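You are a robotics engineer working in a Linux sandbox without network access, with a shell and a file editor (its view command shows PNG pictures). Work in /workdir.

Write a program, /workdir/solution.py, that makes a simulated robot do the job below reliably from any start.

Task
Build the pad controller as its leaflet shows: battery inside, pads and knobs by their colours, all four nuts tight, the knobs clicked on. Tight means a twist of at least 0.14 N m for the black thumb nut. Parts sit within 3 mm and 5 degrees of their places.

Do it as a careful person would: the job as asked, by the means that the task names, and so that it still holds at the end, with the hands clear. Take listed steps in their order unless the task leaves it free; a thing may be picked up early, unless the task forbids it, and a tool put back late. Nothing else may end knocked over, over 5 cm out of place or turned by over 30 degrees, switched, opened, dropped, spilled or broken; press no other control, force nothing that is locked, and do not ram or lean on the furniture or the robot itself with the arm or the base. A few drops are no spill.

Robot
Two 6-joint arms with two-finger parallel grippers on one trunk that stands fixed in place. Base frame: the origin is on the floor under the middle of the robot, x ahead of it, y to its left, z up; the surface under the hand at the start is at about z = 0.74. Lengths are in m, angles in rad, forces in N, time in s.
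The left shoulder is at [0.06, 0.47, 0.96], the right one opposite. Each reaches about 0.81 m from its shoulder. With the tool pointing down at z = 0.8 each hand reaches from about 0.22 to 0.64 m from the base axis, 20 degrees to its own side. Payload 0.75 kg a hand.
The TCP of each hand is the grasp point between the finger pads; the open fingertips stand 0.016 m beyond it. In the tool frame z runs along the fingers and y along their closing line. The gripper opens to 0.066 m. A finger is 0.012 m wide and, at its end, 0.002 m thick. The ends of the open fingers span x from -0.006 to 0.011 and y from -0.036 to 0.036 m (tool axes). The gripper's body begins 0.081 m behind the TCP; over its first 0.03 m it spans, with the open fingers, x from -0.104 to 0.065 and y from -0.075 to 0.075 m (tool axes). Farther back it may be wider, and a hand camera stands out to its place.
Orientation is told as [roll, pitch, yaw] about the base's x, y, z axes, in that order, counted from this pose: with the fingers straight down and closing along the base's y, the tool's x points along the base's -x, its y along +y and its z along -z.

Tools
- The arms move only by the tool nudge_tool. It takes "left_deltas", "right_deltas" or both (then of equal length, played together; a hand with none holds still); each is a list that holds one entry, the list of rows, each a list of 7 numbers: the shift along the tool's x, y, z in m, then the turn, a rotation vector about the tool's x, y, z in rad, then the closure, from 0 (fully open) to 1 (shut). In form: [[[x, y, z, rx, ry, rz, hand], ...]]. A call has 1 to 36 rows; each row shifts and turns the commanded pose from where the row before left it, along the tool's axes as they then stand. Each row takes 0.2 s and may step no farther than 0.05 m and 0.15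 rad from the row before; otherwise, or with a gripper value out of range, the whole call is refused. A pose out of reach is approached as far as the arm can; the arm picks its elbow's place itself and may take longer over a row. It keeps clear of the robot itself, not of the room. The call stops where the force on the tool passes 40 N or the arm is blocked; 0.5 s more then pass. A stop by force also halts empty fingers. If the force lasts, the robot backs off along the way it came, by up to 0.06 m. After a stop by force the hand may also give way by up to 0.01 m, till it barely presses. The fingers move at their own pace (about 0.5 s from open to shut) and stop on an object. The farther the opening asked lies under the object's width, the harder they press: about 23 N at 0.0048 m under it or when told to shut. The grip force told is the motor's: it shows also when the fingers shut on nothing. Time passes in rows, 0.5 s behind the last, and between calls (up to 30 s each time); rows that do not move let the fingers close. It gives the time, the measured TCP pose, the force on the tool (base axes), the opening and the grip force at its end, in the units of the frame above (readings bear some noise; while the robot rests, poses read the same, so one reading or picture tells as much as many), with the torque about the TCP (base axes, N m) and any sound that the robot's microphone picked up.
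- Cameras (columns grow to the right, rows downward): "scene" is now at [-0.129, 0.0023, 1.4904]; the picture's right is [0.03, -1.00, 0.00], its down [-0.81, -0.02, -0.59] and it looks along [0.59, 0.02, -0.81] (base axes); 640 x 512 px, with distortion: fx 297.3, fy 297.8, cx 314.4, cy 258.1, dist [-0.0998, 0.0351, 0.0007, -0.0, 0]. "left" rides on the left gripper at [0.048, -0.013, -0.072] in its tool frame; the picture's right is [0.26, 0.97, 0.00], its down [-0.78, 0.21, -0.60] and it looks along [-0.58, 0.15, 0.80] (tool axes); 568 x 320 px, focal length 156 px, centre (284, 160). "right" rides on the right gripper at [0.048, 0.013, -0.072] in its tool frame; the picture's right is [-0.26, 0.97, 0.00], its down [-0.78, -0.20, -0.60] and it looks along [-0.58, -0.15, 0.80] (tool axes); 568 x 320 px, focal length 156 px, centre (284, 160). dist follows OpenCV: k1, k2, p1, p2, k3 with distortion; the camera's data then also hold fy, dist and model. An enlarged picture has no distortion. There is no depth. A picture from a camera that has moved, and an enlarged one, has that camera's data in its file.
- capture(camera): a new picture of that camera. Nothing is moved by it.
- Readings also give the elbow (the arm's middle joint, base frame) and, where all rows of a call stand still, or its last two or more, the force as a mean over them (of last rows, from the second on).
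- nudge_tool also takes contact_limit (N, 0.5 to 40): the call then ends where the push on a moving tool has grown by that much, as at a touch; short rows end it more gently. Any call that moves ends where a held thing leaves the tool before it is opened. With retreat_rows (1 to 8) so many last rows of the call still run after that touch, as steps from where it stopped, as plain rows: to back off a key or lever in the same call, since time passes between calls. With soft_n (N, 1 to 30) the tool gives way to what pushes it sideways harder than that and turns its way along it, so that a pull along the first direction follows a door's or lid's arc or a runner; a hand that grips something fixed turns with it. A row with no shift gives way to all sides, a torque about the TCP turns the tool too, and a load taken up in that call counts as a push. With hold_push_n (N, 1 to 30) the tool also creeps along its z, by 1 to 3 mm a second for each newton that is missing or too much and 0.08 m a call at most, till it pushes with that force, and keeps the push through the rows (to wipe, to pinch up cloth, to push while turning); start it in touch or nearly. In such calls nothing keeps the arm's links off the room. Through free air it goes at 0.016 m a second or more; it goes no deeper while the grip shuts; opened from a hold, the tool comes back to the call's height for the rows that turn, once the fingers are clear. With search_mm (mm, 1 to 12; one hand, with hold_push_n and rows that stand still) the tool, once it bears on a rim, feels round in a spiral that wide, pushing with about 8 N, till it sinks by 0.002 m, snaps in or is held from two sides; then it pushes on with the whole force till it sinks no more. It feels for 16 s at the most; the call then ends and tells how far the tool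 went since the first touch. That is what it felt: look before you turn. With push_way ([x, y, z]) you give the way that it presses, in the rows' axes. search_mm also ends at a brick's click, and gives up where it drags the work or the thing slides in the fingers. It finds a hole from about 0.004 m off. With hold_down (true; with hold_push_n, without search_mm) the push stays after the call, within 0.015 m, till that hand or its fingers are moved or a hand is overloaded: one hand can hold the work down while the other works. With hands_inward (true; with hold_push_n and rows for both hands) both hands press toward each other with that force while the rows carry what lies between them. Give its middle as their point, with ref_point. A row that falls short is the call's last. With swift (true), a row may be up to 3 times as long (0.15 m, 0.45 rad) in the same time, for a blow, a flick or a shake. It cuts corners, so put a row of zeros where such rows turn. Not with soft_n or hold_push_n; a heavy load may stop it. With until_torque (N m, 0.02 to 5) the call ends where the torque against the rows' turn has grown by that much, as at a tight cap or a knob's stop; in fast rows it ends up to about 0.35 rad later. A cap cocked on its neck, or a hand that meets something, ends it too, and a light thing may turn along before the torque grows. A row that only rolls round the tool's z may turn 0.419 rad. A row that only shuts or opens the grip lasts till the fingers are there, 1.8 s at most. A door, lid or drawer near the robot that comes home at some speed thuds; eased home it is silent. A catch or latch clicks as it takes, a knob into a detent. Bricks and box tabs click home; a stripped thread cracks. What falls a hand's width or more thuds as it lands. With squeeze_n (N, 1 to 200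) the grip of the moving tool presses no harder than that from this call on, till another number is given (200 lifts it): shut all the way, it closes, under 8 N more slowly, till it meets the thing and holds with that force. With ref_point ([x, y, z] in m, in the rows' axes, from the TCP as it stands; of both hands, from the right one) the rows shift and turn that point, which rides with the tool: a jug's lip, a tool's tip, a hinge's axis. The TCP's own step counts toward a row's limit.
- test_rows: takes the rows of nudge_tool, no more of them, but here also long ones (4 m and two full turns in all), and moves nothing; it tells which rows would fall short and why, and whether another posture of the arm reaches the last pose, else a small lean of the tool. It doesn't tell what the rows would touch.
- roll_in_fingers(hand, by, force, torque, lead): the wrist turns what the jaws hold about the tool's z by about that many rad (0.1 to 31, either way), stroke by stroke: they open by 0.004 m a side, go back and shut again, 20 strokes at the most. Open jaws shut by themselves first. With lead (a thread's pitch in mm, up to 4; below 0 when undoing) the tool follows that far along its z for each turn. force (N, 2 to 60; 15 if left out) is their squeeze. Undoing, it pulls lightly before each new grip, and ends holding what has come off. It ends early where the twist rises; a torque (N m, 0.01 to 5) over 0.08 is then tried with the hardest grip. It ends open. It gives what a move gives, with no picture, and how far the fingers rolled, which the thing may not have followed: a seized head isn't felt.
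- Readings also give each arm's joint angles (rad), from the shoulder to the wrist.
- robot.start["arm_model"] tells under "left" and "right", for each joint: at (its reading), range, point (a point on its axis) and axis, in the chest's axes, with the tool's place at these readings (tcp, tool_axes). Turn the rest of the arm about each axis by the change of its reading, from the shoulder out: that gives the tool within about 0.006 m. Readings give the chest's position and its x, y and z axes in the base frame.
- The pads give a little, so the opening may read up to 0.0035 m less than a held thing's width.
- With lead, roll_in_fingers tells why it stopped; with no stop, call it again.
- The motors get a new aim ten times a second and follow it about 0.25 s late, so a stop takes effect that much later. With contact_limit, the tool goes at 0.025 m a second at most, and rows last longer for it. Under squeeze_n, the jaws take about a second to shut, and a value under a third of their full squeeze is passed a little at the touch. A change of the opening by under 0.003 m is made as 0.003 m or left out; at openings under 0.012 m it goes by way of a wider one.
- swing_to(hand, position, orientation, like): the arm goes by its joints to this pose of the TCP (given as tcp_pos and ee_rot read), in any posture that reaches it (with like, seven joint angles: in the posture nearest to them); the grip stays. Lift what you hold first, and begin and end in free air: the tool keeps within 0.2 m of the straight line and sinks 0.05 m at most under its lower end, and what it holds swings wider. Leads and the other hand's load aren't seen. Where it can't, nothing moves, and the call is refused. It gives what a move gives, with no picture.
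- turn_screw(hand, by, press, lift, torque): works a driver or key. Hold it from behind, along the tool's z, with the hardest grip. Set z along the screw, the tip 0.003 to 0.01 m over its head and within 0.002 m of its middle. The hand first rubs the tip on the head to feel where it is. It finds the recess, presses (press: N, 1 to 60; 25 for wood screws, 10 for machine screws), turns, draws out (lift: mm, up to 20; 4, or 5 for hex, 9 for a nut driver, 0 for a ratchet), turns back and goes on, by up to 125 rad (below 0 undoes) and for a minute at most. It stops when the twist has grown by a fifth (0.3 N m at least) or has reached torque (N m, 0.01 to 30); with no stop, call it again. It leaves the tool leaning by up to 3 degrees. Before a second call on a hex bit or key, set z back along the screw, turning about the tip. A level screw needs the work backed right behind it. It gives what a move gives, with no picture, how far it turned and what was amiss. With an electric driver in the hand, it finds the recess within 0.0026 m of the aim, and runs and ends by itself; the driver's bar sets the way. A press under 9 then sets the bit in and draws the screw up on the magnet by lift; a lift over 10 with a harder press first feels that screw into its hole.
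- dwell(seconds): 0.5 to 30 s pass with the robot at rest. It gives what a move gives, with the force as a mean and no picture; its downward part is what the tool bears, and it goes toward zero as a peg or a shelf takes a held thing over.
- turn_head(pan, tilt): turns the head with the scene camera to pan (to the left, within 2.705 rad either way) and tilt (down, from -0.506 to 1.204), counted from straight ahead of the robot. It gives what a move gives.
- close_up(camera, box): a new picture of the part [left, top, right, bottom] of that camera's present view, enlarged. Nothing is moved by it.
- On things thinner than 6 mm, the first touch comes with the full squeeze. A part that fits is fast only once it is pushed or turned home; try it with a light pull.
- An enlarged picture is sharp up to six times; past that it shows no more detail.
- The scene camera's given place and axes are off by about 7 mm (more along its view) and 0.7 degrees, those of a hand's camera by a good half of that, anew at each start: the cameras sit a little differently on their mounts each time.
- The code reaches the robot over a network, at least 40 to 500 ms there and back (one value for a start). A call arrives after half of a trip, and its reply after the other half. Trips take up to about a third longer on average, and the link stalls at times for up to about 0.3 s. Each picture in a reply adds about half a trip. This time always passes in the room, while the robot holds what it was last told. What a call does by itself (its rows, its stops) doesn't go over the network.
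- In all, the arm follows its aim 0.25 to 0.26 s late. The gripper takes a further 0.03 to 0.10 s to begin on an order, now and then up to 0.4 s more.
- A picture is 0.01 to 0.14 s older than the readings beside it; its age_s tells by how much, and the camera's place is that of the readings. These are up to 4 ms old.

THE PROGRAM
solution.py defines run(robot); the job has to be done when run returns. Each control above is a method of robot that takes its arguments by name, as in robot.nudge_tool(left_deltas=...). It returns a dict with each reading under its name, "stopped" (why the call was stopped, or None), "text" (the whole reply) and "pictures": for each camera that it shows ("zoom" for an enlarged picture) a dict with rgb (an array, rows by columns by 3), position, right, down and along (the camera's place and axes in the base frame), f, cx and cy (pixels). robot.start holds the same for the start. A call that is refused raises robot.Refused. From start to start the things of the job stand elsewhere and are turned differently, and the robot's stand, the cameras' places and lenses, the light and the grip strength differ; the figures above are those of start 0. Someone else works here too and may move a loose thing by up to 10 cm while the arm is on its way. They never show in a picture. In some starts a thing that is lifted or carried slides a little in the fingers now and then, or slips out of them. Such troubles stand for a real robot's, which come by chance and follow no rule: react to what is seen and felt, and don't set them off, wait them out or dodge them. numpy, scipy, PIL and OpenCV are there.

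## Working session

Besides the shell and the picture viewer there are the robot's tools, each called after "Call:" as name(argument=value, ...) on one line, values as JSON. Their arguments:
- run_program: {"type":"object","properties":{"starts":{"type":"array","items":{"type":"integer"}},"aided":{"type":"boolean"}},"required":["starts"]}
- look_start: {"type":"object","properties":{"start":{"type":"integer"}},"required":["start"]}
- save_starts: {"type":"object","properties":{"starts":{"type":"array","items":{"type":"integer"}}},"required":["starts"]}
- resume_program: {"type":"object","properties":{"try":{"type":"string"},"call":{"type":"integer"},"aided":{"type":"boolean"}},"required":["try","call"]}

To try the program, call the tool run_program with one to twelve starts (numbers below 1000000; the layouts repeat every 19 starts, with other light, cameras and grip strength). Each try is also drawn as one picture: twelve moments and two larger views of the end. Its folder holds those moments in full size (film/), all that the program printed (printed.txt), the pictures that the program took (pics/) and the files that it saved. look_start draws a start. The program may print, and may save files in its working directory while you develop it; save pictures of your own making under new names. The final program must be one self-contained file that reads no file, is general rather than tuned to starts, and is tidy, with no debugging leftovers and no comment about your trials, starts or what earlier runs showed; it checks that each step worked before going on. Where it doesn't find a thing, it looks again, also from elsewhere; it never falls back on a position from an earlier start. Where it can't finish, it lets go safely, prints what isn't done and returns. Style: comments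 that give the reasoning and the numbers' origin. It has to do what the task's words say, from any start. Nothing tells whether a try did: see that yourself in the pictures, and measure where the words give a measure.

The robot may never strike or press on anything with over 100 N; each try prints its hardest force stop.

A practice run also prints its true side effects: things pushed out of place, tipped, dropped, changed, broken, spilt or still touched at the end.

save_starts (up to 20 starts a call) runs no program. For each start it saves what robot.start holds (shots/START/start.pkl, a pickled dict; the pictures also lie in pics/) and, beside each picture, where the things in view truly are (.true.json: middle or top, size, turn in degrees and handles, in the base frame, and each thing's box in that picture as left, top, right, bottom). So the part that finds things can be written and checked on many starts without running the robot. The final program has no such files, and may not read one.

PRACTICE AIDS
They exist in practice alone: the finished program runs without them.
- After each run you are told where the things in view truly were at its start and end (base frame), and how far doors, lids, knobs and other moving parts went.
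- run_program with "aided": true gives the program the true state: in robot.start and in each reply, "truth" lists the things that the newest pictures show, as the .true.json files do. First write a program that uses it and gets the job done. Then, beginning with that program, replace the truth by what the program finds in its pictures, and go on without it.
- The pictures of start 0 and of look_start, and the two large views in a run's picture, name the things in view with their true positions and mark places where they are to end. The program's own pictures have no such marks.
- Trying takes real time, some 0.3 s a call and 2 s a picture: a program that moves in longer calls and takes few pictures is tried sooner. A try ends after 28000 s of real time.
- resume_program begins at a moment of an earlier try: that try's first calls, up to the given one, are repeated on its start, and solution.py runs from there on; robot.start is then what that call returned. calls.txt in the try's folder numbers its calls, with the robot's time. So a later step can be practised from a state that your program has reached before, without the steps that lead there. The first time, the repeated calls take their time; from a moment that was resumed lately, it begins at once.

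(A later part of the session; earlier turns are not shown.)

```bash
cd /workdir; cat dev/src/10_geometry.py dev/src/20_shapes.py dev/src/30_parts.py
```

```text
import itertools

import cv2
import numpy as np

MM = 1e-3
DEG = np.pi / 180
UP = np.array([0.0, 0.0, 1.0])
TABLE = 0.74  # this and the shoulders' places are from the task
SHOULDERS = dict(left=np.array([0.06, 0.47, 0.96]), right=np.array([0.06, -0.47, 0.96]))


# ---------------------------------------------------------------------------------------------
# Poses. A pose is a 4 x 4 matrix; a twist is (shift, rotation vector) in the pose's own axes.
# ---------------------------------------------------------------------------------------------

def pose(rotation=None, at=(0, 0, 0)):
    result = np.eye(4)
    if rotation is not None:
        result[:3, :3] = rotation
    result[:3, 3] = at
    return result


def rot(vector):
    return cv2.Rodrigues(np.array(vector, float))[0]


def rot_x(a):
    c, s = np.cos(a), np.sin(a)
    return np.array([[1, 0, 0], [0, c, -s], [0, s, c]])


def rot_y(a):
    c, s = np.cos(a), np.sin(a)
    return np.array([[c, 0, s], [0, 1, 0], [-s, 0, c]])


def rot_z(a):
    c, s = np.cos(a), np.sin(a)
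    return np.array([[c, -s, 0], [s, c, 0], [0, 0, 1]])


def rotvec(r):
    axis = np.array([r[2, 1] - r[1, 2], r[0, 2] - r[2, 0], r[1, 0] - r[0, 1]]) / 2
    sine, cosine = norm(axis), (np.trace(r) - 1) / 2
    if sine < 1e-6:
        return axis if cosine > 0 else cv2.Rodrigues(np.array(r))[0].ravel()
    return axis * np.arctan2(sine, cosine) / sine


def inverse(p):
    return pose(p[:3, :3].T, -p[:3, :3].T @ p[:3, 3])


def moved(p, twist):
    return p @ pose(rot(twist[3:6]), twist[:3])


def twist_between(a, b):
    step = inverse(a) @ b
    return np.concatenate([step[:3, 3], rotvec(step[:3, :3])])


def adjoint(p):
    """Carries a twist from the axes of p to the axes that p is given in."""
    result = np.zeros((6, 6))
    result[:3, :3] = result[3:, 3:] = p[:3, :3]
    result[:3, 3:] = cross(p[:3, 3], p[:3, :3].T).T
    return result


def apply(p, points):
    return np.asarray(points) @ p[:3, :3].T + p[:3, 3]


def raised(p, height):
    return pose(at=(0, 0, height)) @ p


def upright(x, y, z, yaw=0.0):
    return pose(rot_z(yaw), (x, y, z))


def yaw_of(p):
    return np.arctan2(p[1, 0] - p[0, 1], p[0, 0] + p[1, 1])


def tilt_of(p):
    return np.arccos(np.clip(p[2, 2], -1, 1))


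def wrap(angle, period=2 * np.pi):
    return (angle + period / 2) % period - period / 2


def norm(v):
    v = np.asarray(v)
    return np.sqrt((v * v).sum(-1))


def unit(v):
    return v / (norm(v)[..., None] + 1e-12)


def dot(a, b):
    return np.einsum('...i,...i->...', a, b)


def cross(a, b):
    i, j = [1, 2, 0], [2, 0, 1]
    return a[..., i] * b[..., j] - a[..., j] * b[..., i]


def spread(shift, turn):
    """Covariance of a twist from its standard deviations in mm and degrees."""
    return np.diag(np.concatenate([np.broadcast_to(shift, 3) * MM,
                                   np.broadcast_to(turn, 3) * DEG]) ** 2)


def level_spread(p, shift, turn):
    """The same for the pose p, with the deviations given along the axes that p is given in."""
    to_own = adjoint(pose(p[:3, :3].T))
    return to_own @ spread(shift, turn) @ to_own.T


# ---------------------------------------------------------------------------------------------
# Shapes: convex solids that hide things, and sample points on the edges that a camera can see.
# ---------------------------------------------------------------------------------------------

# Typical pixel values in the scene camera. Only hue and the sign of a contrast are relied on.
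COLOURS = dict(red=(160, 52, 48), yellow=(185, 148, 35), green=(45, 120, 62), blue=(42, 78, 155),
               navy=(45, 54, 118), gold=(175, 135, 50), orange=(185, 95, 42), purple=(95, 58, 135),
               resist=(35, 90, 50), white=(190, 192, 195), black=(24, 25, 28), grey=(80, 84, 90),
               steel=(85, 86, 88))
TONE_AXES = np.array([[1 / 3, 1 / 3, 1 / 3], [0.707, -0.707, 0], [0.408, 0.408, -0.816]], np.float32)
SHARP, SMOOTH, PRINTED = 0, 1, 2  # a smooth edge (a cylinder's side) shows only as a silhouette


def tone(rgb):
    """Log brightness and two log colour ratios: exposure and shade change only the first."""
    return np.log(np.asarray(rgb, np.float32) + 10) @ TONE_AXES.T


def rectangle(width, depth, x=0.0, y=0.0):
    return np.array([[-1, -1], [1, -1], [1, 1], [-1, 1]]) * [width / 2, depth / 2] + [x, y]


def circle(diameter, x=0.0, y=0.0):
    angles = np.linspace(0, 2 * np.pi, 48 if diameter > 10 else 24, endpoint=False)
    return np.stack([np.cos(angles), np.sin(angles)], 1) * diameter / 2 + [x, y]


def level(outline, z):
    return np.column_stack([outline, np.full(len(outline), float(z))])


def framed(points, margin):
    return (np.asarray(points)[:, None] + level(rectangle(2 * margin, 2 * margin), 0)).reshape(-1, 3)


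class Shape:
    """Built in mm from anticlockwise outlines; kept in m."""

    def __init__(self, spacing=2.0):
        self.spacing = spacing
        self.edges = np.zeros((0, 21))
        self.solids = []
        self.planes = np.zeros((0, 10, 4))
        self.balls = np.zeros((0, 4))

    def edge(self, a, b, face, other_face, colour, kind=SHARP, beyond='grey', rounding=0.0, crease=0.5):
        """`crease` is the weight the edge has while both of its faces are in view."""
        count = max(1, int(round(norm(b - a) / self.spacing)))
        points = a + (np.arange(count)[:, None] + 0.5) / count * (b - a)
        rest = np.concatenate([unit(b - a), face, other_face, tone(COLOURS[colour]),
                               tone(COLOURS[beyond]), [kind, rounding * MM, crease]])
        self.edges = np.vstack([self.edges, np.hstack([points * MM, np.tile(rest, (count, 1))])])

    def prism(self, outline, z0, z1, colour=None, top=None, rounding=0.0, show='top side foot',
              solid=True, **style):
        """A prism, or with `top` a frustum. Without a colour it only hides what lies behind it."""
        low, high = level(outline, z0), level(outline if top is None else top, z1)
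        sides = unit(cross(np.roll(low, -1, 0) - low, high - low))
        if solid:
            few = np.arange(8) * len(low) // 8
            planes = np.vstack([np.column_stack([sides, dot(sides, low) * MM])[few],
                                [0, 0, 1, z1 * MM], [0, 0, -1, -z0 * MM]])
            planes[:, 3] -= rounding * MM
            corners = np.vstack([low, high]) * MM
            middle = corners.mean(0)
            self.solids.append(corners)
            self.planes = np.concatenate([self.planes, planes[None]])
            self.balls = np.vstack([self.balls, [*middle, norm(corners - middle).max()]])
        if colour is None:
            return self
        # A rounded solid is a smaller sharp one, grown again when it is projected.
        before = np.roll(sides, 1, 0)
        inset = rounding * (sides + before) / (1 + dot(sides, before))[:, None]
        low, high = low - inset + rounding * UP, high - inset - rounding * UP
        style['rounding'] = rounding
        for i in range(len(low)):
            j = (i + 1) % len(low)
            if 'top' in show:
                self.edge(high[i], high[j], UP, sides[i], colour, **style)
            if 'foot' in show:
                self.edge(low[i], low[j], -UP, sides[i], colour, **style)
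            if 'side' in show:
                self.edge(low[i], high[i], before[i], sides[i], colour,
                          SMOOTH if len(low) > 8 else SHARP, **style)
        return self

    def brink(self, outline, z, face, colour, hole=False, **style):
        """The edge where a level face ends at an upright wall, without any solid."""
        ring = level(outline[::-1] if hole else outline, z)
        for a, b in zip(ring, np.roll(ring, -1, 0)):
            self.edge(a, b, face, unit(cross(b - a, UP)), colour, **style)
        return self

    def hole(self, outline, z0, z1, colour):
        return self.brink(outline, z1, UP, colour, hole=True).brink(outline, z0, -UP, colour, hole=True)

    def printed(self, ring, face, colour, ground):
        for a, b in zip(ring, np.roll(ring, -1, 0)):
            self.edge(a, b, face, unit(cross(b - a, face)), colour, PRINTED, ground)
        return self

    def hides(self, points, eye, margin=0.0):
        """Which points (in the shape's axes) the solids, grown by `margin`, hide from the eye."""
        rays = eye - points
        way = unit(rays)
        to_ball = eye - self.balls[:, :3]
        miss = dot(to_ball, to_ball) - (way @ to_ball.T) ** 2
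        i, j = np.nonzero(miss < (self.balls[:, 3] + 2 * abs(margin)) ** 2)
        normals = self.planes[j, :, :3]
        room = self.planes[j, :, 3] + margin - dot(normals, points[i, None])
        rate = dot(normals, rays[i, None]) + 1e-15
        when = room / rate
        enter = np.where(rate < 0, when, 0).max(1, initial=0)
        leave = np.where(rate > 0, when, 1).min(1, initial=1)
        hidden = np.zeros(len(points), bool)
        hidden[i[enter < leave]] = True
        return hidden

    def add(self, other, at, with_edges=True):
        """Take in another shape that has the pose `at` in this one's axes."""
        edges, planes, balls = other.edges.copy(), other.planes.copy(), other.balls.copy()
        edges[:, :12] = (edges[:, :12].reshape(-1, 3) @ at[:3, :3].T).reshape(-1, 12)
        edges[:, :3] += at[:3, 3]
        planes[..., :3] = planes[..., :3] @ at[:3, :3].T
        planes[..., 3] += planes[..., :3] @ at[:3, 3]
        balls[:, :3] = apply(at, balls[:, :3])
        if with_edges:
            self.edges = np.vstack([self.edges, edges])
        self.planes, self.balls = np.concatenate([self.planes, planes]), np.vstack([self.balls, balls])
        self.solids += [apply(at, corners) for corners in other.solids]
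        return self


# ---------------------------------------------------------------------------------------------
# The kit. Sizes (mm) were measured on enlarged pictures. Each part's origin is the middle of its
# underside; seen from the case's orange stripe, x runs to the right and y to the back.
# ---------------------------------------------------------------------------------------------

STUDS = [(-86, -58), (86, 58), (86, -58), (-86, 58)]  # crosswise, the order to tighten them in
SWITCHES = [(x, y) for y in (2, -42) for x in (-54, -18, 18, 54)]
SHAFTS = [(x, 45) for x in (-58, -29, 0, 29, 58)]
# The leaflet's view from above, in the order of the two lists before.
PAD_COLOURS = ['red', 'yellow', 'green', 'blue', 'blue', 'red', 'yellow', 'green']
KNOB_COLOURS = ['orange', 'black', 'purple', 'black', 'orange']
FLOOR_TOP, BAY_TOP, POST_TOP, WALL_TOP, STUD_TOP = 5.7, 14.7, 26.6, 35.5, 50.4
BOARD_THICKNESS, PLATE_THICKNESS = 1.6, 2.0


def case_shape():
    shape = Shape(2.5)
    shape.prism(rectangle(200, 144), 2, WALL_TOP, 'black', rounding=0.5, crease=0.8, solid=False)
    shape.brink(rectangle(194.4, 138.4), WALL_TOP, UP, 'black', hole=True, beyond='black', crease=1)
    for side in (-1, 1):
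        shape.prism(rectangle(200, 2.8, 0, side * 70.6), 2, WALL_TOP)
        shape.prism(rectangle(2.8, 144, side * 98.6, 0), 2, WALL_TOP)
    shape.prism(rectangle(196, 140), 2, FLOOR_TOP)
    stripe = rectangle(120, 5.9, 0, 18.45)
    shape.printed(np.insert(stripe, 1, -72.1, 1), np.array([0, -1.0, 0]), 'orange', 'black')
    shape.spacing = 1.2
    shape.printed(level(rectangle(11.8, 24.2, -17.1), FLOOR_TOP), UP, 'gold', 'black')
    for side in (-1, 1):
        for outline in (rectangle(3, 34.4, side * 26.75), rectangle(13.25, 3, side * 18.6, 15.7),
                        rectangle(13.25, 3, side * 18.6, -15.7)):
            shape.prism(outline, FLOOR_TOP, BAY_TOP, 'grey', show='top', beyond='black', crease=1)
    for x, y in STUDS:
        shape.prism(circle(13.8, x, y), 2, POST_TOP, 'black', show='top', beyond='black')
        shape.prism(circle(5.6, x, y), WALL_TOP, STUD_TOP - 1.5, 'white', show='side top', crease=0)
        shape.prism(circle(5.6, x, y), STUD_TOP - 1.5, STUD_TOP, 'white', circle(3.6, x, y), show='top', crease=0)
    return shape


def board_shape():
    top = BOARD_THICKNESS
    shape = Shape(2.5).prism(rectangle(190, 134), 0, top, 'resist', crease=0.2)
    for x, y in STUDS:
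        shape.hole(circle(7, x, y), 0, top, 'resist')
    for x, y in SWITCHES:
        body = rectangle(17.4, 17.4, x, y)
        shape.printed(level(rectangle(29.8, 29.8, x, y), top), UP, 'white', 'resist')
        shape.prism(body, top, top + 2.5, 'white', beyond='gold', crease=0)
        shape.prism(body, top + 2.5, top + 5.8, 'white', rectangle(13.2, 13.2, x, y), show='top',
                    beyond='gold', crease=0.3)
    for x, y in SHAFTS:
        shape.prism(rectangle(12.3, 12.3, x, y), top, top + 6, 'steel', show='top', beyond='resist')
        shape.prism(circle(5.6, x, y), top + 6, top + 18.1, 'steel', show='side top', crease=0)
        shape.prism(circle(5.6, x, y), top + 18.1, top + 19.6, 'steel', circle(3.6, x, y), show='top', crease=0)
    return shape


def plate_shape():
    top = PLATE_THICKNESS
    shape = Shape(2.5).prism(rectangle(200, 144), 0, top, 'white', solid=False)
    for outline in ([circle(7.1, *at) for at in STUDS] + [circle(8.05, *at) for at in SHAFTS]
                    + [rectangle(29, 29, *at) for at in SWITCHES]):
        shape.hole(outline, 0, top, 'white')
    for depth, y in ((55.5, 44.25), (15, -20), (15.5, -64.25)):
        shape.prism(rectangle(200, depth, 0, y), 0, top)
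    for width, x in ((31.5, -84.25), (7, -36), (7, 0), (7, 36), (31.5, 84.25)):
        shape.prism(rectangle(width, 73, x, -20), 0, top)
    return shape


def battery_shape():
    shape = Shape(1.2).prism(rectangle(44.7, 26.1, 1.65), 0, 17, 'navy', rounding=1.5, crease=0.1)
    shape.edges[shape.edges[:, 0] < -12 * MM, 12:15] = tone(COLOURS['gold'])
    shape.edge(np.array([-12, -11.5, 16]), np.array([-12, 11.5, 16]), UP, np.array([1, 0, 0]), 'gold', PRINTED, 'navy')
    return shape


def pad_shape(colour):
    return Shape(1).prism(rectangle(25.8, 25.8), 0, 15, colour, rounding=1.5, crease=0.2)


def nut_shape():
    shape = Shape(1).prism(circle(20.7), 4, 15, 'black', rounding=0.5, crease=0.8)
    shape.prism(circle(12.6), 0, 4, 'black', show='side foot')
    for z, face, turn in ((15, UP, 1), (0, -UP, -1)):
        shape.printed(level(circle(6.6)[::turn], z), face, 'black', 'grey')
    return shape


def knob_shape(colour):
    crease = 0.8 if colour == 'black' else 0.2
    shape = Shape(1).prism(circle(15), 0, 9.5, colour, rounding=0.6, crease=0.1)
    return shape.prism(circle(14.7), 8.5, 17, colour, rounding=1, show='top side', crease=crease)


class Kind:
    """`turns` is how many turns about its own z leave a part as it was (12 stands for round)."""

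    def __init__(self, name, colour, shape, size, turns=1):
        self.name, self.colour, self.shape, self.turns = name, colour, shape, turns
        self.size = np.array(size) * MM
        self.middle = self.size * UP / 2
        self.corners = np.vstack([level(rectangle(*self.size[:2]), z) for z in (0, self.size[2])])
        self.variants = np.array([upright(0, 0, 0, 2 * np.pi * k / turns) for k in range(turns)])
        self.large = size[0] > 100
        self.round = turns == 12

    def __str__(self):
        return f'{self.colour} {self.name}' if self.name in ('pad', 'knob') else self.name


CASE = Kind('case', 'black', case_shape(), (200, 144, STUD_TOP))
BOARD = Kind('board', 'green', board_shape(), (190, 134, 21))
PLATE = Kind('plate', 'white', plate_shape(), (200, 144, PLATE_THICKNESS))
BATTERY = Kind('battery', 'navy', battery_shape(), (48, 26, 17))
NUT = Kind('nut', 'black', nut_shape(), (21, 21, 15), 12)
PADS = {colour: Kind('pad', colour, pad_shape(colour), (26, 26, 15), 4) for colour in set(PAD_COLOURS)}
KNOBS = {colour: Kind('knob', colour, knob_shape(colour), (15, 15, 17), 12) for colour in set(KNOB_COLOURS)}
```

```bash
cd /workdir; cat dev/src/40_fit.py dev/src/50_finding.py
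```

```text
# ---------------------------------------------------------------------------------------------
# Finding a shape's pose in a picture by laying its edges on the picture's edges.
# ---------------------------------------------------------------------------------------------

class Camera:
    def __init__(self, robot, name, reply):
        self.robot, self.name = robot, name
        data = reply['pictures'][name]
        self.f, self.centre = data['f'], np.array([data['cx'], data['cy']])
        self.size = np.array(np.shape(data['rgb'])[1::-1])
        self.barrel = data.get('dist', (0, 0))[:2]
        left, _, right = np.linalg.svd(np.array([data['right'], data['down'], data['along']]).T)
        self.start_pose = pose(left @ right, data['position'])

    def imagine(self, at):
        """A blank view, to work out what would be in sight from the pose `at`."""
        return View(dict(rgb=np.zeros((*self.size[::-1], 0)), f=self.f, cx=self.centre[0], cy=self.centre[1]), at)

    def view(self, at, points):
        """An enlarged picture that frames the points, from the camera at the pose `at`."""
        spots = apply(inverse(at), points)
        flat = spots[:, :2] / np.maximum(spots[:, 2:], 0.01)
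        square = np.minimum(dot(flat, flat), 2)[:, None]
        pixels = self.f * flat * (1 + self.barrel[0] * square + self.barrel[1] * square ** 2) + self.centre
        low, high = np.clip([pixels.min(0), pixels.max(0)], 0, self.size)
        half = self.size * np.clip(((high - low) / self.size).max(), 1 / 6, 0.95) / 2
        middle = np.clip((low + high) / 2, half, self.size - half)
        box = np.concatenate([middle - half, middle + half]).round(2)
        return View(self.robot.close_up(camera=self.name, box=box.tolist())['pictures']['zoom'], at)


class View:
    """An enlarged picture, which is a plain pinhole picture, and its camera's pose."""

    def __init__(self, picture, at):
        self.rgb = np.asarray(picture['rgb'], np.float32)
        self.f = picture['f']
        self.centre = np.array([picture['cx'], picture['cy']]) - 0.5  # to pixel indices
        self.size = np.array(self.rgb.shape[1::-1])
        self.at = at

    def project(self, points):
        spots = apply(inverse(self.at), points)
        return self.f * spots[..., :2] / np.maximum(spots[..., 2:], 1e-3) + self.centre

    def hit(self, pixel, z):
        """Where a pixel's ray meets the level z."""
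        ray = self.at[:3, :3] @ [*(pixel - self.centre) / self.f, 1]
        return self.at[:3, 3] + ray * (z - self.at[2, 3]) / ray[2]

    def contains(self, pixels, border=3):
        return ((pixels > border) & (pixels < self.size - 1 - border)).all(-1)

    def sample(self, pixels, image=None):
        return cv2.remap(self.rgb if image is None else image, pixels.astype(np.float32), None,
                         cv2.INTER_LINEAR, borderMode=cv2.BORDER_REPLICATE)


class Outline:
    """The edge samples of a shape that a view should show, at most `most` of them.

    `covers` lists (shape, pose, margin) of other things that may be in the way.
    """

    def __init__(self, view, shape, at, covers=(), most=400):
        eye = (inverse(at) @ view.at)[:3, 3]
        e = shape.edges
        sight = unit(eye - e[:, :3])
        front, other = dot(e[:, 6:9], sight), dot(e[:, 9:12], sight)
        printed = e[:, 18] == PRINTED
        rim = np.where(printed, front > 0.15, (front > 0) != (other > 0))
        fold = (e[:, 18] == SHARP) & (front > 0.1) & (other > 0.1) & (e[:, 20] > 0)
        keep = np.flatnonzero((rim | fold) & view.contains(view.project(apply(at, e[:, :3]))))
        stride = 1 + len(keep) // (4 * most)
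        keep = keep[::stride]
        e, sight, rim, printed, front = e[keep], sight[keep], rim[keep], printed[keep], front[keep]
        bulge = unit(e[:, 9:12] + e[:, 6:9] * ~printed[:, None])
        outward = unit(cross(e[:, 3:6], sight))
        outward *= np.sign(dot(outward, np.where(rim[:, None], bulge, e[:, 9:12] - e[:, 6:9])))[:, None]
        # The light comes from above: a level face is brighter than a wall, the more so on black plastic.
        step = (e[:, 12:15] - e[:, 15:18]) * rim[:, None]
        step[:, 0] += (e[:, 8] > 0.9) * (front > 0) * ~printed * np.where(rim & (e[:, 12] > 3.7), 0.1, 0.6)
        step[:, 0] *= 0.6
        points = e[:, :3] + e[:, 19:20] * np.where(rim[:, None], outward, bulge)
        # An edge seen nearly end-on has no direction in the picture.
        seen = ~shape.hides(points, eye, -0.25 * MM) & (np.abs(dot(e[:, 3:6], sight)) < 0.97)
        for cover, cover_at, margin in covers:
            to_cover = inverse(cover_at)
            seen[seen] = ~cover.hides(apply(to_cover @ at, points[seen]), (to_cover @ view.at)[:3, 3], margin)
        pick = np.flatnonzero(seen)
        self.length = len(pick) * stride * shape.spacing * MM
        if len(pick) > most:
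            pick = pick[np.linspace(0, len(pick) - 1, most).astype(int)]
        e, rim, points, outward, step = e[pick], rim[pick], points[pick], outward[pick], step[pick]
        self.count = len(pick)
        self.pixels = view.project(apply(at, points))
        at = inverse(view.at) @ at
        spots = apply(at, points)
        self.normals = unit((outward @ at[:3, :3].T)[:, :2])
        slope = (at[None, :2, :3] - (spots[:, :2] / spots[:, 2:])[:, :, None] * at[2, :3])
        slope *= (view.f / spots[:, 2])[:, None, None]
        self.flow = np.concatenate([slope, cross(points[:, None], slope)], 2)  # pixels per twist
        self.scale = view.f / np.median(spots[:, 2]) if self.count else 1.0  # pixels per metre
        self.weights = np.where(rim, 1.0, e[:, 20])
        self.signed = norm(step) > 0.3
        self.step = unit(step).astype(np.float32)
        self.tinted = (norm(e[:, 13:15]) > 0.3) & (e[:, 18] != PRINTED)
        self.hue = unit(e[:, 13:15]).astype(np.float32)

    def rate(self, inside, outside, which=slice(None)):
        """0 to 1: how well two tones pass for the two sides of each edge sample."""
        step = (inside - outside) * np.float32([0.6, 1, 1])
        size = dot(step, step)
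        agree = np.clip(1.5 * dot(step, self.step[which]) / np.sqrt(size + 1e-6), 0, 1)
        # 0.05 in tone is about twice the grain of the cameras.
        score = size / (size + 0.05 ** 2) * np.where(self.signed[which], 0.25 + 0.75 * agree, 0.8)
        tint = inside[..., 1:]
        hued = np.clip(5 * (dot(tint, self.hue[which]) / np.sqrt(dot(tint, tint) + 0.02) - 0.65), 0.1, 1)
        return score * np.where(self.tinted[which], hued, 1)

    def rate_shifts(self, view, twists, step):
        """The mean rating after each of many small twists, judged at a grain of `step` pixels."""
        shifts = (twists @ self.flow.reshape(-1, 6).T).reshape(len(twists), -1, 2).astype(np.float32)
        shrink = max(1.0, step / 2)
        small = cv2.resize(view.rgb, None, fx=1 / shrink, fy=1 / shrink, interpolation=cv2.INTER_AREA)
        tones = tone(cv2.GaussianBlur(small, (0, 0), 0.6))
        sides = [view.sample((self.pixels + side * step * self.normals + 0.5) / shrink - 0.5 + shifts / shrink,
                             tones) for side in (-0.7, 0.7)]
        contrast = norm(sides[0] - sides[1])
        return (self.rate(*sides) * contrast / (contrast + 0.25)) @ self.weights / self.weights.sum()

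    def candidates(self, view, reach):
        """The picture's edges within `reach` pixels across each sample: (sample, offset, rating)."""
        steps = np.arange(-reach - 2, reach + 3)
        line = self.pixels[:, None] + steps[None, :, None] * self.normals[:, None]
        along = self.normals[:, None, ::-1] * [1, -1]
        profile = sum(view.sample(line + k * along) for k in (-1.5, 0, 1.5)) / 3
        rise = norm(profile[:, 2:] - profile[:, :-2])
        before, here, after = rise[:, :-2], rise[:, 1:-1], rise[:, 2:]
        i, k = np.nonzero((here >= before) & (here > after) & (here > 2.5))
        before, here, after = before[i, k], here[i, k], after[i, k]
        offsets = steps[k + 2] + 0.5 * (before - after) / (before - 2 * here + after)
        return i, offsets, self.rate(tone(profile[i, k]), tone(profile[i, k + 4]), i)


class Fit:
    """A pose with the information (inverse covariance) that the picture gave about it."""

    def __init__(self, at, information=np.zeros((6, 6)), support=0.0, length=0.0, tempered=None):
        self.at = at
        self.information = information
        self.support = support  # the share of the expected edges that were found
        self.length = length  # how much edge was in view
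        self.tempered = at if tempered is None else tempered  # nearer the guess where edges tell little


def search(view, shape, at, covariance, covers, budget):
    """Try a grid of poses over 2.5 standard deviations; give the best and the grid's step in pixels."""
    outline = Outline(view, shape, at, covers, 110)
    if outline.count < 8:
        return at, 0.0
    root = np.linalg.cholesky(covariance + 1e-14 * np.eye(6))
    flow = outline.flow.reshape(-1, 6) @ root
    variances, axes = np.linalg.eigh(flow.T @ flow / outline.count)
    pixels = np.sqrt(np.maximum(variances, 1e-9))
    step = 2.0
    while np.prod(2 * np.round(2.5 * pixels / step) + 1) > 2 * budget:
        step *= 1.12
    ranges = [np.arange(-n, n + 1) * step / p for n, p in zip(np.round(2.5 * pixels / step), pixels)]
    grid = np.stack(np.meshgrid(*ranges), -1).reshape(-1, 6)
    grid = grid[np.argsort(norm(grid))[:budget]]
    if len(grid) == 1:
        return at, step
    twists = grid @ axes.T @ root.T
    scores = outline.rate_shifts(view, twists, step) * (1 - 0.012 * dot(grid, grid))
    return moved(at, twists[np.argmax(scores)]), step


def fit(view, shape, guess, covariance, covers=(), budget=1500):
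    """The shape's pose, near a guess that has the given covariance."""
    at, step = search(view, shape, guess, covariance, covers, budget)
    prior = np.linalg.inv(covariance + 1e-14 * np.eye(6))
    width = max(step, 2.0)
    for attempt in range(7):
        outline = Outline(view, shape, at, covers)
        if outline.count < 8:
            return Fit(guess)
        i, offsets, ratings = outline.candidates(view, int(1.5 * width + 2))
        slope = np.einsum('ni,nij->nj', outline.normals, outline.flow)[i]
        pull = prior @ twist_between(at, guess)
        twist = np.zeros(6)
        # Each sample shares its vote among the edges near it, within a narrowing window.
        for sigma in np.geomspace(width, max(0.6, width / 3), 5):
            miss = offsets - slope @ twist
            votes = ratings ** 2 * np.exp(-0.5 * (miss / sigma) ** 2)
            shares = votes / (np.bincount(i, votes, outline.count)[i] + 0.15) * outline.weights[i]
            information = slope.T @ (slope * shares[:, None]) / sigma ** 2
            twist = np.linalg.solve(information + prior, slope.T @ (shares * offsets) / sigma ** 2 + pull)
        at = moved(at, twist)
        if width < 2 and np.abs(slope @ twist).max(initial=0) < 0.5:
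            break
        width = max(1.2, width / 2)
    found = np.zeros(outline.count)
    close = np.abs(offsets - slope @ twist) < max(1.2, 0.3 * MM * outline.scale)
    np.maximum.at(found, i[close], np.minimum(1, 1.5 * ratings[close]))
    # Whole stretches of edge, some 25 mm each, err together: by 0.3 pixels and by 0.1 mm in the model.
    trust = outline.length / 0.025 / outline.count * sigma ** 2 / (0.3 ** 2 + (0.1 * MM * outline.scale) ** 2)
    trust = min(trust, 1)
    back = np.linalg.solve(trust * information + prior, (1 - trust) * prior @ twist_between(at, guess))
    return Fit(at, information, found @ outline.weights / outline.weights.sum(), outline.length, moved(at, back))


class Estimate:
    """A Kalman filter for the small errors that decide where a camera truly is.

    `camera` is a function from these errors to the camera's pose.
    """

    def __init__(self, deviations):
        self.value = np.zeros(len(deviations))
        self.covariance = np.diag(np.square(deviations))

    def slopes(self, camera, at):
        seen = inverse(camera(self.value)) @ at
        return np.array([twist_between(at, camera(self.value + step) @ seen)
                         for step in 1e-5 * np.eye(len(self.value))]).T / 1e-5

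    def doubt(self, camera, at):
        """How far from its true pose `at` a thing may seem to be."""
        slopes = self.slopes(camera, at)
        return slopes @ self.covariance @ slopes.T

    def learn(self, camera, at, found, noise):
        """Take in that a thing, which is at `at` but for `noise`, was seen as `found`."""
        slopes = self.slopes(camera, at)
        # Neighbouring edge samples err together, so they count for a fifth only.
        total = self.doubt(camera, at) + noise + np.linalg.inv(0.2 * found.information + np.eye(6))
        miss = twist_between(at, found.at)
        if miss @ np.linalg.solve(total, miss) > 40:  # a wrong fit, or the thing has been moved
            return False
        gain = self.covariance @ slopes.T @ np.linalg.inv(total)
        self.value = self.value - gain @ miss
        self.covariance = self.covariance - gain @ total @ gain.T
        return True


# ---------------------------------------------------------------------------------------------
# Finding parts anywhere on the bench. Pictures are flattened into a plan seen from above; colour
# proposes places there, and the edge fit has the last word.
# ---------------------------------------------------------------------------------------------

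CELL = 1.5 * MM
PLAN_CORNER, PLAN_SIZE = np.array([0.15, -0.63]), np.array([498, 840])  # all that the arms can reach
PLAN_POINTS = np.moveaxis(np.indices(PLAN_SIZE, np.float32), 0, -1) * np.float32(CELL) + np.float32(PLAN_CORNER)


def cells(points):
    index = np.rint((np.asarray(points)[..., :2] - PLAN_CORNER) / CELL).astype(int)
    index = np.clip(index, 0, PLAN_SIZE - 1)
    return index[..., 0], index[..., 1]


def paint(plan, points, value):
    """Fill the points' convex hull."""
    corners = np.rint(16 * (points[:, :2] - PLAN_CORNER) / CELL)[:, ::-1].astype(np.int32)
    cv2.fillConvexPoly(plan, cv2.convexHull(corners), float(value), shift=4)
    return plan


def disc(radius):
    reach = int(radius / CELL)
    return np.uint8(np.hypot(*np.mgrid[-reach:reach + 1, -reach:reach + 1]) <= radius / CELL)


def ramp(value, zero, one):
    return np.clip((value - zero) / (one - zero), 0, 1)


def hue_match(tones, colour, width):
    """0 to 1: how far tones have a colour's hue, to within `width` degrees; glare may pale it."""
    tint = tone(COLOURS[colour])[1:]
    strength = norm(tones[..., 1:]) + 1e-6
    cosine = tones[..., 1:] @ unit(tint) / strength
    return np.float32(ramp(cosine, np.cos(1.5 * width * DEG), np.cos(0.7 * width * DEG))
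                      * ramp(strength / norm(tint), 0.2, 0.45))


class Part:
    def __init__(self, kind, at, support=1.0):
        self.kind, self.shape, self.at, self.support = kind, kind.shape, at, support

    @property
    def middle(self):
        return apply(self.at, self.kind.middle)

    @property
    def corners(self):
        return apply(self.at, self.kind.corners)


class Plan:
    """Views from one camera pose, flattened onto the bench."""

    def __init__(self, views):
        self.views, self.eye = views, views[0].at[:3, 3]
        rgb = np.zeros((*PLAN_SIZE, 3), np.float32)
        self.seen = np.zeros(PLAN_SIZE, bool)
        for view in views:
            pixels = view.project(np.insert(PLAN_POINTS, 2, TABLE, -1))
            inside, flat = view.contains(pixels, 1), view.sample(pixels)
            both = inside & self.seen
            gain = rgb[both].mean() / flat[both].mean() if both.sum() > 100 else 1
            rgb[inside] = gain * flat[inside]
            self.seen |= inside
        rgb[~self.seen] = np.median(rgb[self.seen][::50], 0)
        self.tones = tone(cv2.GaussianBlur(rgb, (0, 0), 0.7))
        # The bench is the commonest grey in the middle; its tint is the camera's colour cast.
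        middle = (np.abs(PLAN_POINTS - [0.5, 0]) < [0.16, 0.4]).all(-1)
        self.tones -= np.median(self.tones[middle & (norm(self.tones[..., 1:]) < 0.3)][::20], 0)
        self.tones[..., 1:] += tone(COLOURS['grey'])[1:]
        self.neutral = ramp(norm(self.tones[..., 1:]), 0.35, 0.22)

    def lifted(self, point, z):
        """A point at the level z that lies on the same ray as the given one."""
        return self.eye + (point - self.eye) * (z - self.eye[2]) / (point[..., 2:] - self.eye[2])

    def view_of(self, point):
        return min(self.views, key=lambda view: np.abs(view.project(point) / view.size - 0.5).max())

    def blot(self, parts, margin=0.0):
        """The cells that these parts hide."""
        blot = np.zeros(PLAN_SIZE, np.uint8)
        for part in parts:
            for corners in part.kind.shape.solids if part.kind is BOARD else [part.kind.corners]:
                paint(blot, self.lifted(apply(part.at, corners), TABLE), 1)
        return cv2.dilate(blot, disc(margin)) > 0

    def large_guesses(self, kind, z):
        """Likely poses of a large part whose underside is near z, by matching a rough top view."""
        def coarse(plan):
            return cv2.resize(np.float32(plan), None, fx=1 / 3, fy=1 / 3, interpolation=cv2.INTER_AREA)

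        light, marks_z, bonus = self.tones[..., 0], z, 0
        if kind is CASE:
            # Seen at a slant its outline is nearly square; its four bright studs tell its turn.
            specks = cv2.morphologyEx(light, cv2.MORPH_TOPHAT, disc(7 * MM)) * self.neutral
            match = coarse(cv2.dilate(ramp(specks, 0.2, 0.9), disc(3 * MM)))
            bonus = cv2.blur(coarse(ramp(light, -0.1, -0.5) * self.neutral), (27, 27))
            marks_z += (WALL_TOP + STUD_TOP) / 2 * MM
        elif kind is BOARD:
            match = coarse(hue_match(self.tones, 'resist', 35) - hue_match(self.tones, 'gold', 15))
        else:
            match = coarse(ramp(light, 0.25, 0.55) * self.neutral)
        scale = 3 * CELL * (self.eye[2] - marks_z) / (self.eye[2] - TABLE)
        grid = np.moveaxis(np.mgrid[-36:37, -36:37], 0, -1) * scale
        yaws, scores = np.linspace(0, np.pi if kind is CASE else 2 * np.pi, 60, endpoint=False), []
        for yaw in yaws:
            local = grid @ rot_z(yaw)[:2, :2] / MM
            if kind is CASE:
                inside, outside = (norm(local[:, :, None] - STUDS) < 6).any(-1), np.zeros(1)
            else:
                beyond = (np.abs(local) - kind.size[:2] / 2 / MM).max(-1)
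                windows = (np.abs(local[:, :, None] - SWITCHES).max(-1) < 14).any(-1)
                inside, outside = (beyond < 0) & ~windows, (np.abs(beyond - 8) < 6) | windows
            template = np.float32(inside / inside.sum() - outside / max(outside.sum(), 1))
            scores.append(cv2.filter2D(match, -1, template, borderType=cv2.BORDER_CONSTANT))
        best, turn = np.max(scores, 0) + bonus, np.argmax(scores, 0)
        for _ in range(3):
            i, j = np.unravel_index(best.argmax(), best.shape)
            best[max(i - 4, 0):i + 5, max(j - 4, 0):j + 5] = 0
            x, y, _ = self.lifted(np.append(PLAN_POINTS[3 * i + 1, 3 * j + 1], TABLE), marks_z)
            for more in (0,) if kind is CASE else (0, np.pi):
                yield upright(x, y, z, yaws[turn[i, j]] + more)

    def gold_end_first(self, case_at):
        """The empty case is nearly the same both ways round; the gold in its bay tells which it is."""
        def gold(at):
            line = np.linspace([-17, 0, FLOOR_TOP], [-17, 0, FLOOR_TOP + 17], 12) * MM
            return hue_match(self.tones[cells(self.lifted(apply(at, line), TABLE))], 'gold', 25).sum()
        return max((case_at, case_at @ upright(0, 0, 0, np.pi)), key=gold)

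    def spots(self, colour, ignored):
        """Bench points round which a patch of this colour, as big as a small part, stands out."""
        if colour == 'black':
            around = cv2.medianBlur(np.uint8(np.clip(128 + 60 * self.tones[..., 0], 0, 255)), 41)
            match = ramp(self.tones[..., 0] - (around - np.float32(128)) / 60, -0.1, -0.6) * self.neutral
        else:
            match = hue_match(self.tones, colour, 12)
        match = np.float32(match * ~ignored)
        score = cv2.GaussianBlur(match, (0, 0), 4) - 0.8 * cv2.blur(match, (45, 45))
        peaks = np.argwhere((score == cv2.dilate(score, np.ones((11, 11)))) & (score > 0.25))
        for i, j in peaks[np.argsort(-score[tuple(peaks.T)])][:24]:
            window = np.s_[max(i - 24, 0):i + 25, max(j - 24, 0):j + 25]
            labels = cv2.connectedComponents(np.uint8(cv2.blur(match[window], (3, 3)) > 0.4))[1]
            own = (labels == labels[min(i, 24), min(j, 24)]) & (labels > 0)
            spot = PLAN_POINTS[i, j]
            # On a long or evenly coloured patch the peak wanders; its centre of area doesn't.
            if colour != 'black' and 0 < own.sum() * CELL ** 2 < (46 * MM) ** 2:
                spot = PLAN_POINTS[window][own].mean(0)
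            yield np.append(spot, TABLE)

    def try_small(self, kind, spot, covers):
        view = self.view_of(spot)
        x, y, _ = self.lifted(spot, TABLE + kind.middle[2])
        yaws = {12: [0], 4: [0, 45], 1: range(0, 360, 60)}[kind.turns]
        turn = 0 if kind.round else 12
        guesses = [upright(x, y, TABLE, yaw * DEG) @ pose(at=(-5.5 * MM * (kind is BATTERY), 0, 0)) for yaw in yaws]
        if kind.colour == 'black':  # under glare only its near side looks black
            guesses.append(pose(at=8 * MM * unit((spot - self.eye) * [1, 1, 0])) @ guesses[0])
        best = max((fit(view, kind.shape, guess, spread([2.5, 2.5, 0.2], [0.2, 0.2, turn]), covers, 500)
                    for guess in guesses), key=lambda found: found.support)
        return Part(kind, best.at, best.support)

    def small_parts(self, kinds, large_parts):
        # Beyond the arms' reach stand the leaflets, whose pictures of parts would pass for parts.
        far = np.min([norm(PLAN_POINTS - at[:2]) for at in SHOULDERS.values()], 0) > 0.76
        ignored = self.blot(large_parts, 2 * MM) | ~self.seen | far
        covers = [(part.kind.shape, part.at, MM) for part in large_parts]
        spots = {colour: list(self.spots(colour, ignored)) for colour in {kind.colour for kind in kinds}}
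        tried = [self.try_small(kind, spot, covers) for kind in set(kinds) for spot in spots[kind.colour]]
        found = []
        for part in sorted(tried, key=lambda part: -part.support):
            if part.support > 0.72 and all(norm(part.middle - other.middle) > 13 * MM for other in found):
                found.append(part)
        return found

    def bare(self, parts):
        """The cells of the kit's own bench that are seen to be empty."""
        soft = cv2.GaussianBlur(self.tones, (0, 0), 0.8)
        edges = norm(cv2.morphologyEx(soft, cv2.MORPH_GRADIENT, np.ones((3, 3)))) > 0.17
        grey = (norm(self.tones[..., 1:] - tone(COLOURS['grey'])[1:]) < 0.15) & (self.tones[..., 0] > -0.6)
        # Opening the area stops it from leaking through a gap in an edge.
        even = cv2.morphologyEx(np.uint8(grey & self.seen & ~edges & ~self.blot(parts)), cv2.MORPH_OPEN, disc(4 * MM))
        labels = cv2.connectedComponents(even, connectivity=4)[1]
        beside = labels[self.blot(parts, 20 * MM)]
        return labels == np.bincount(beside[beside > 0], minlength=2)[1:].argmax() + 1
```

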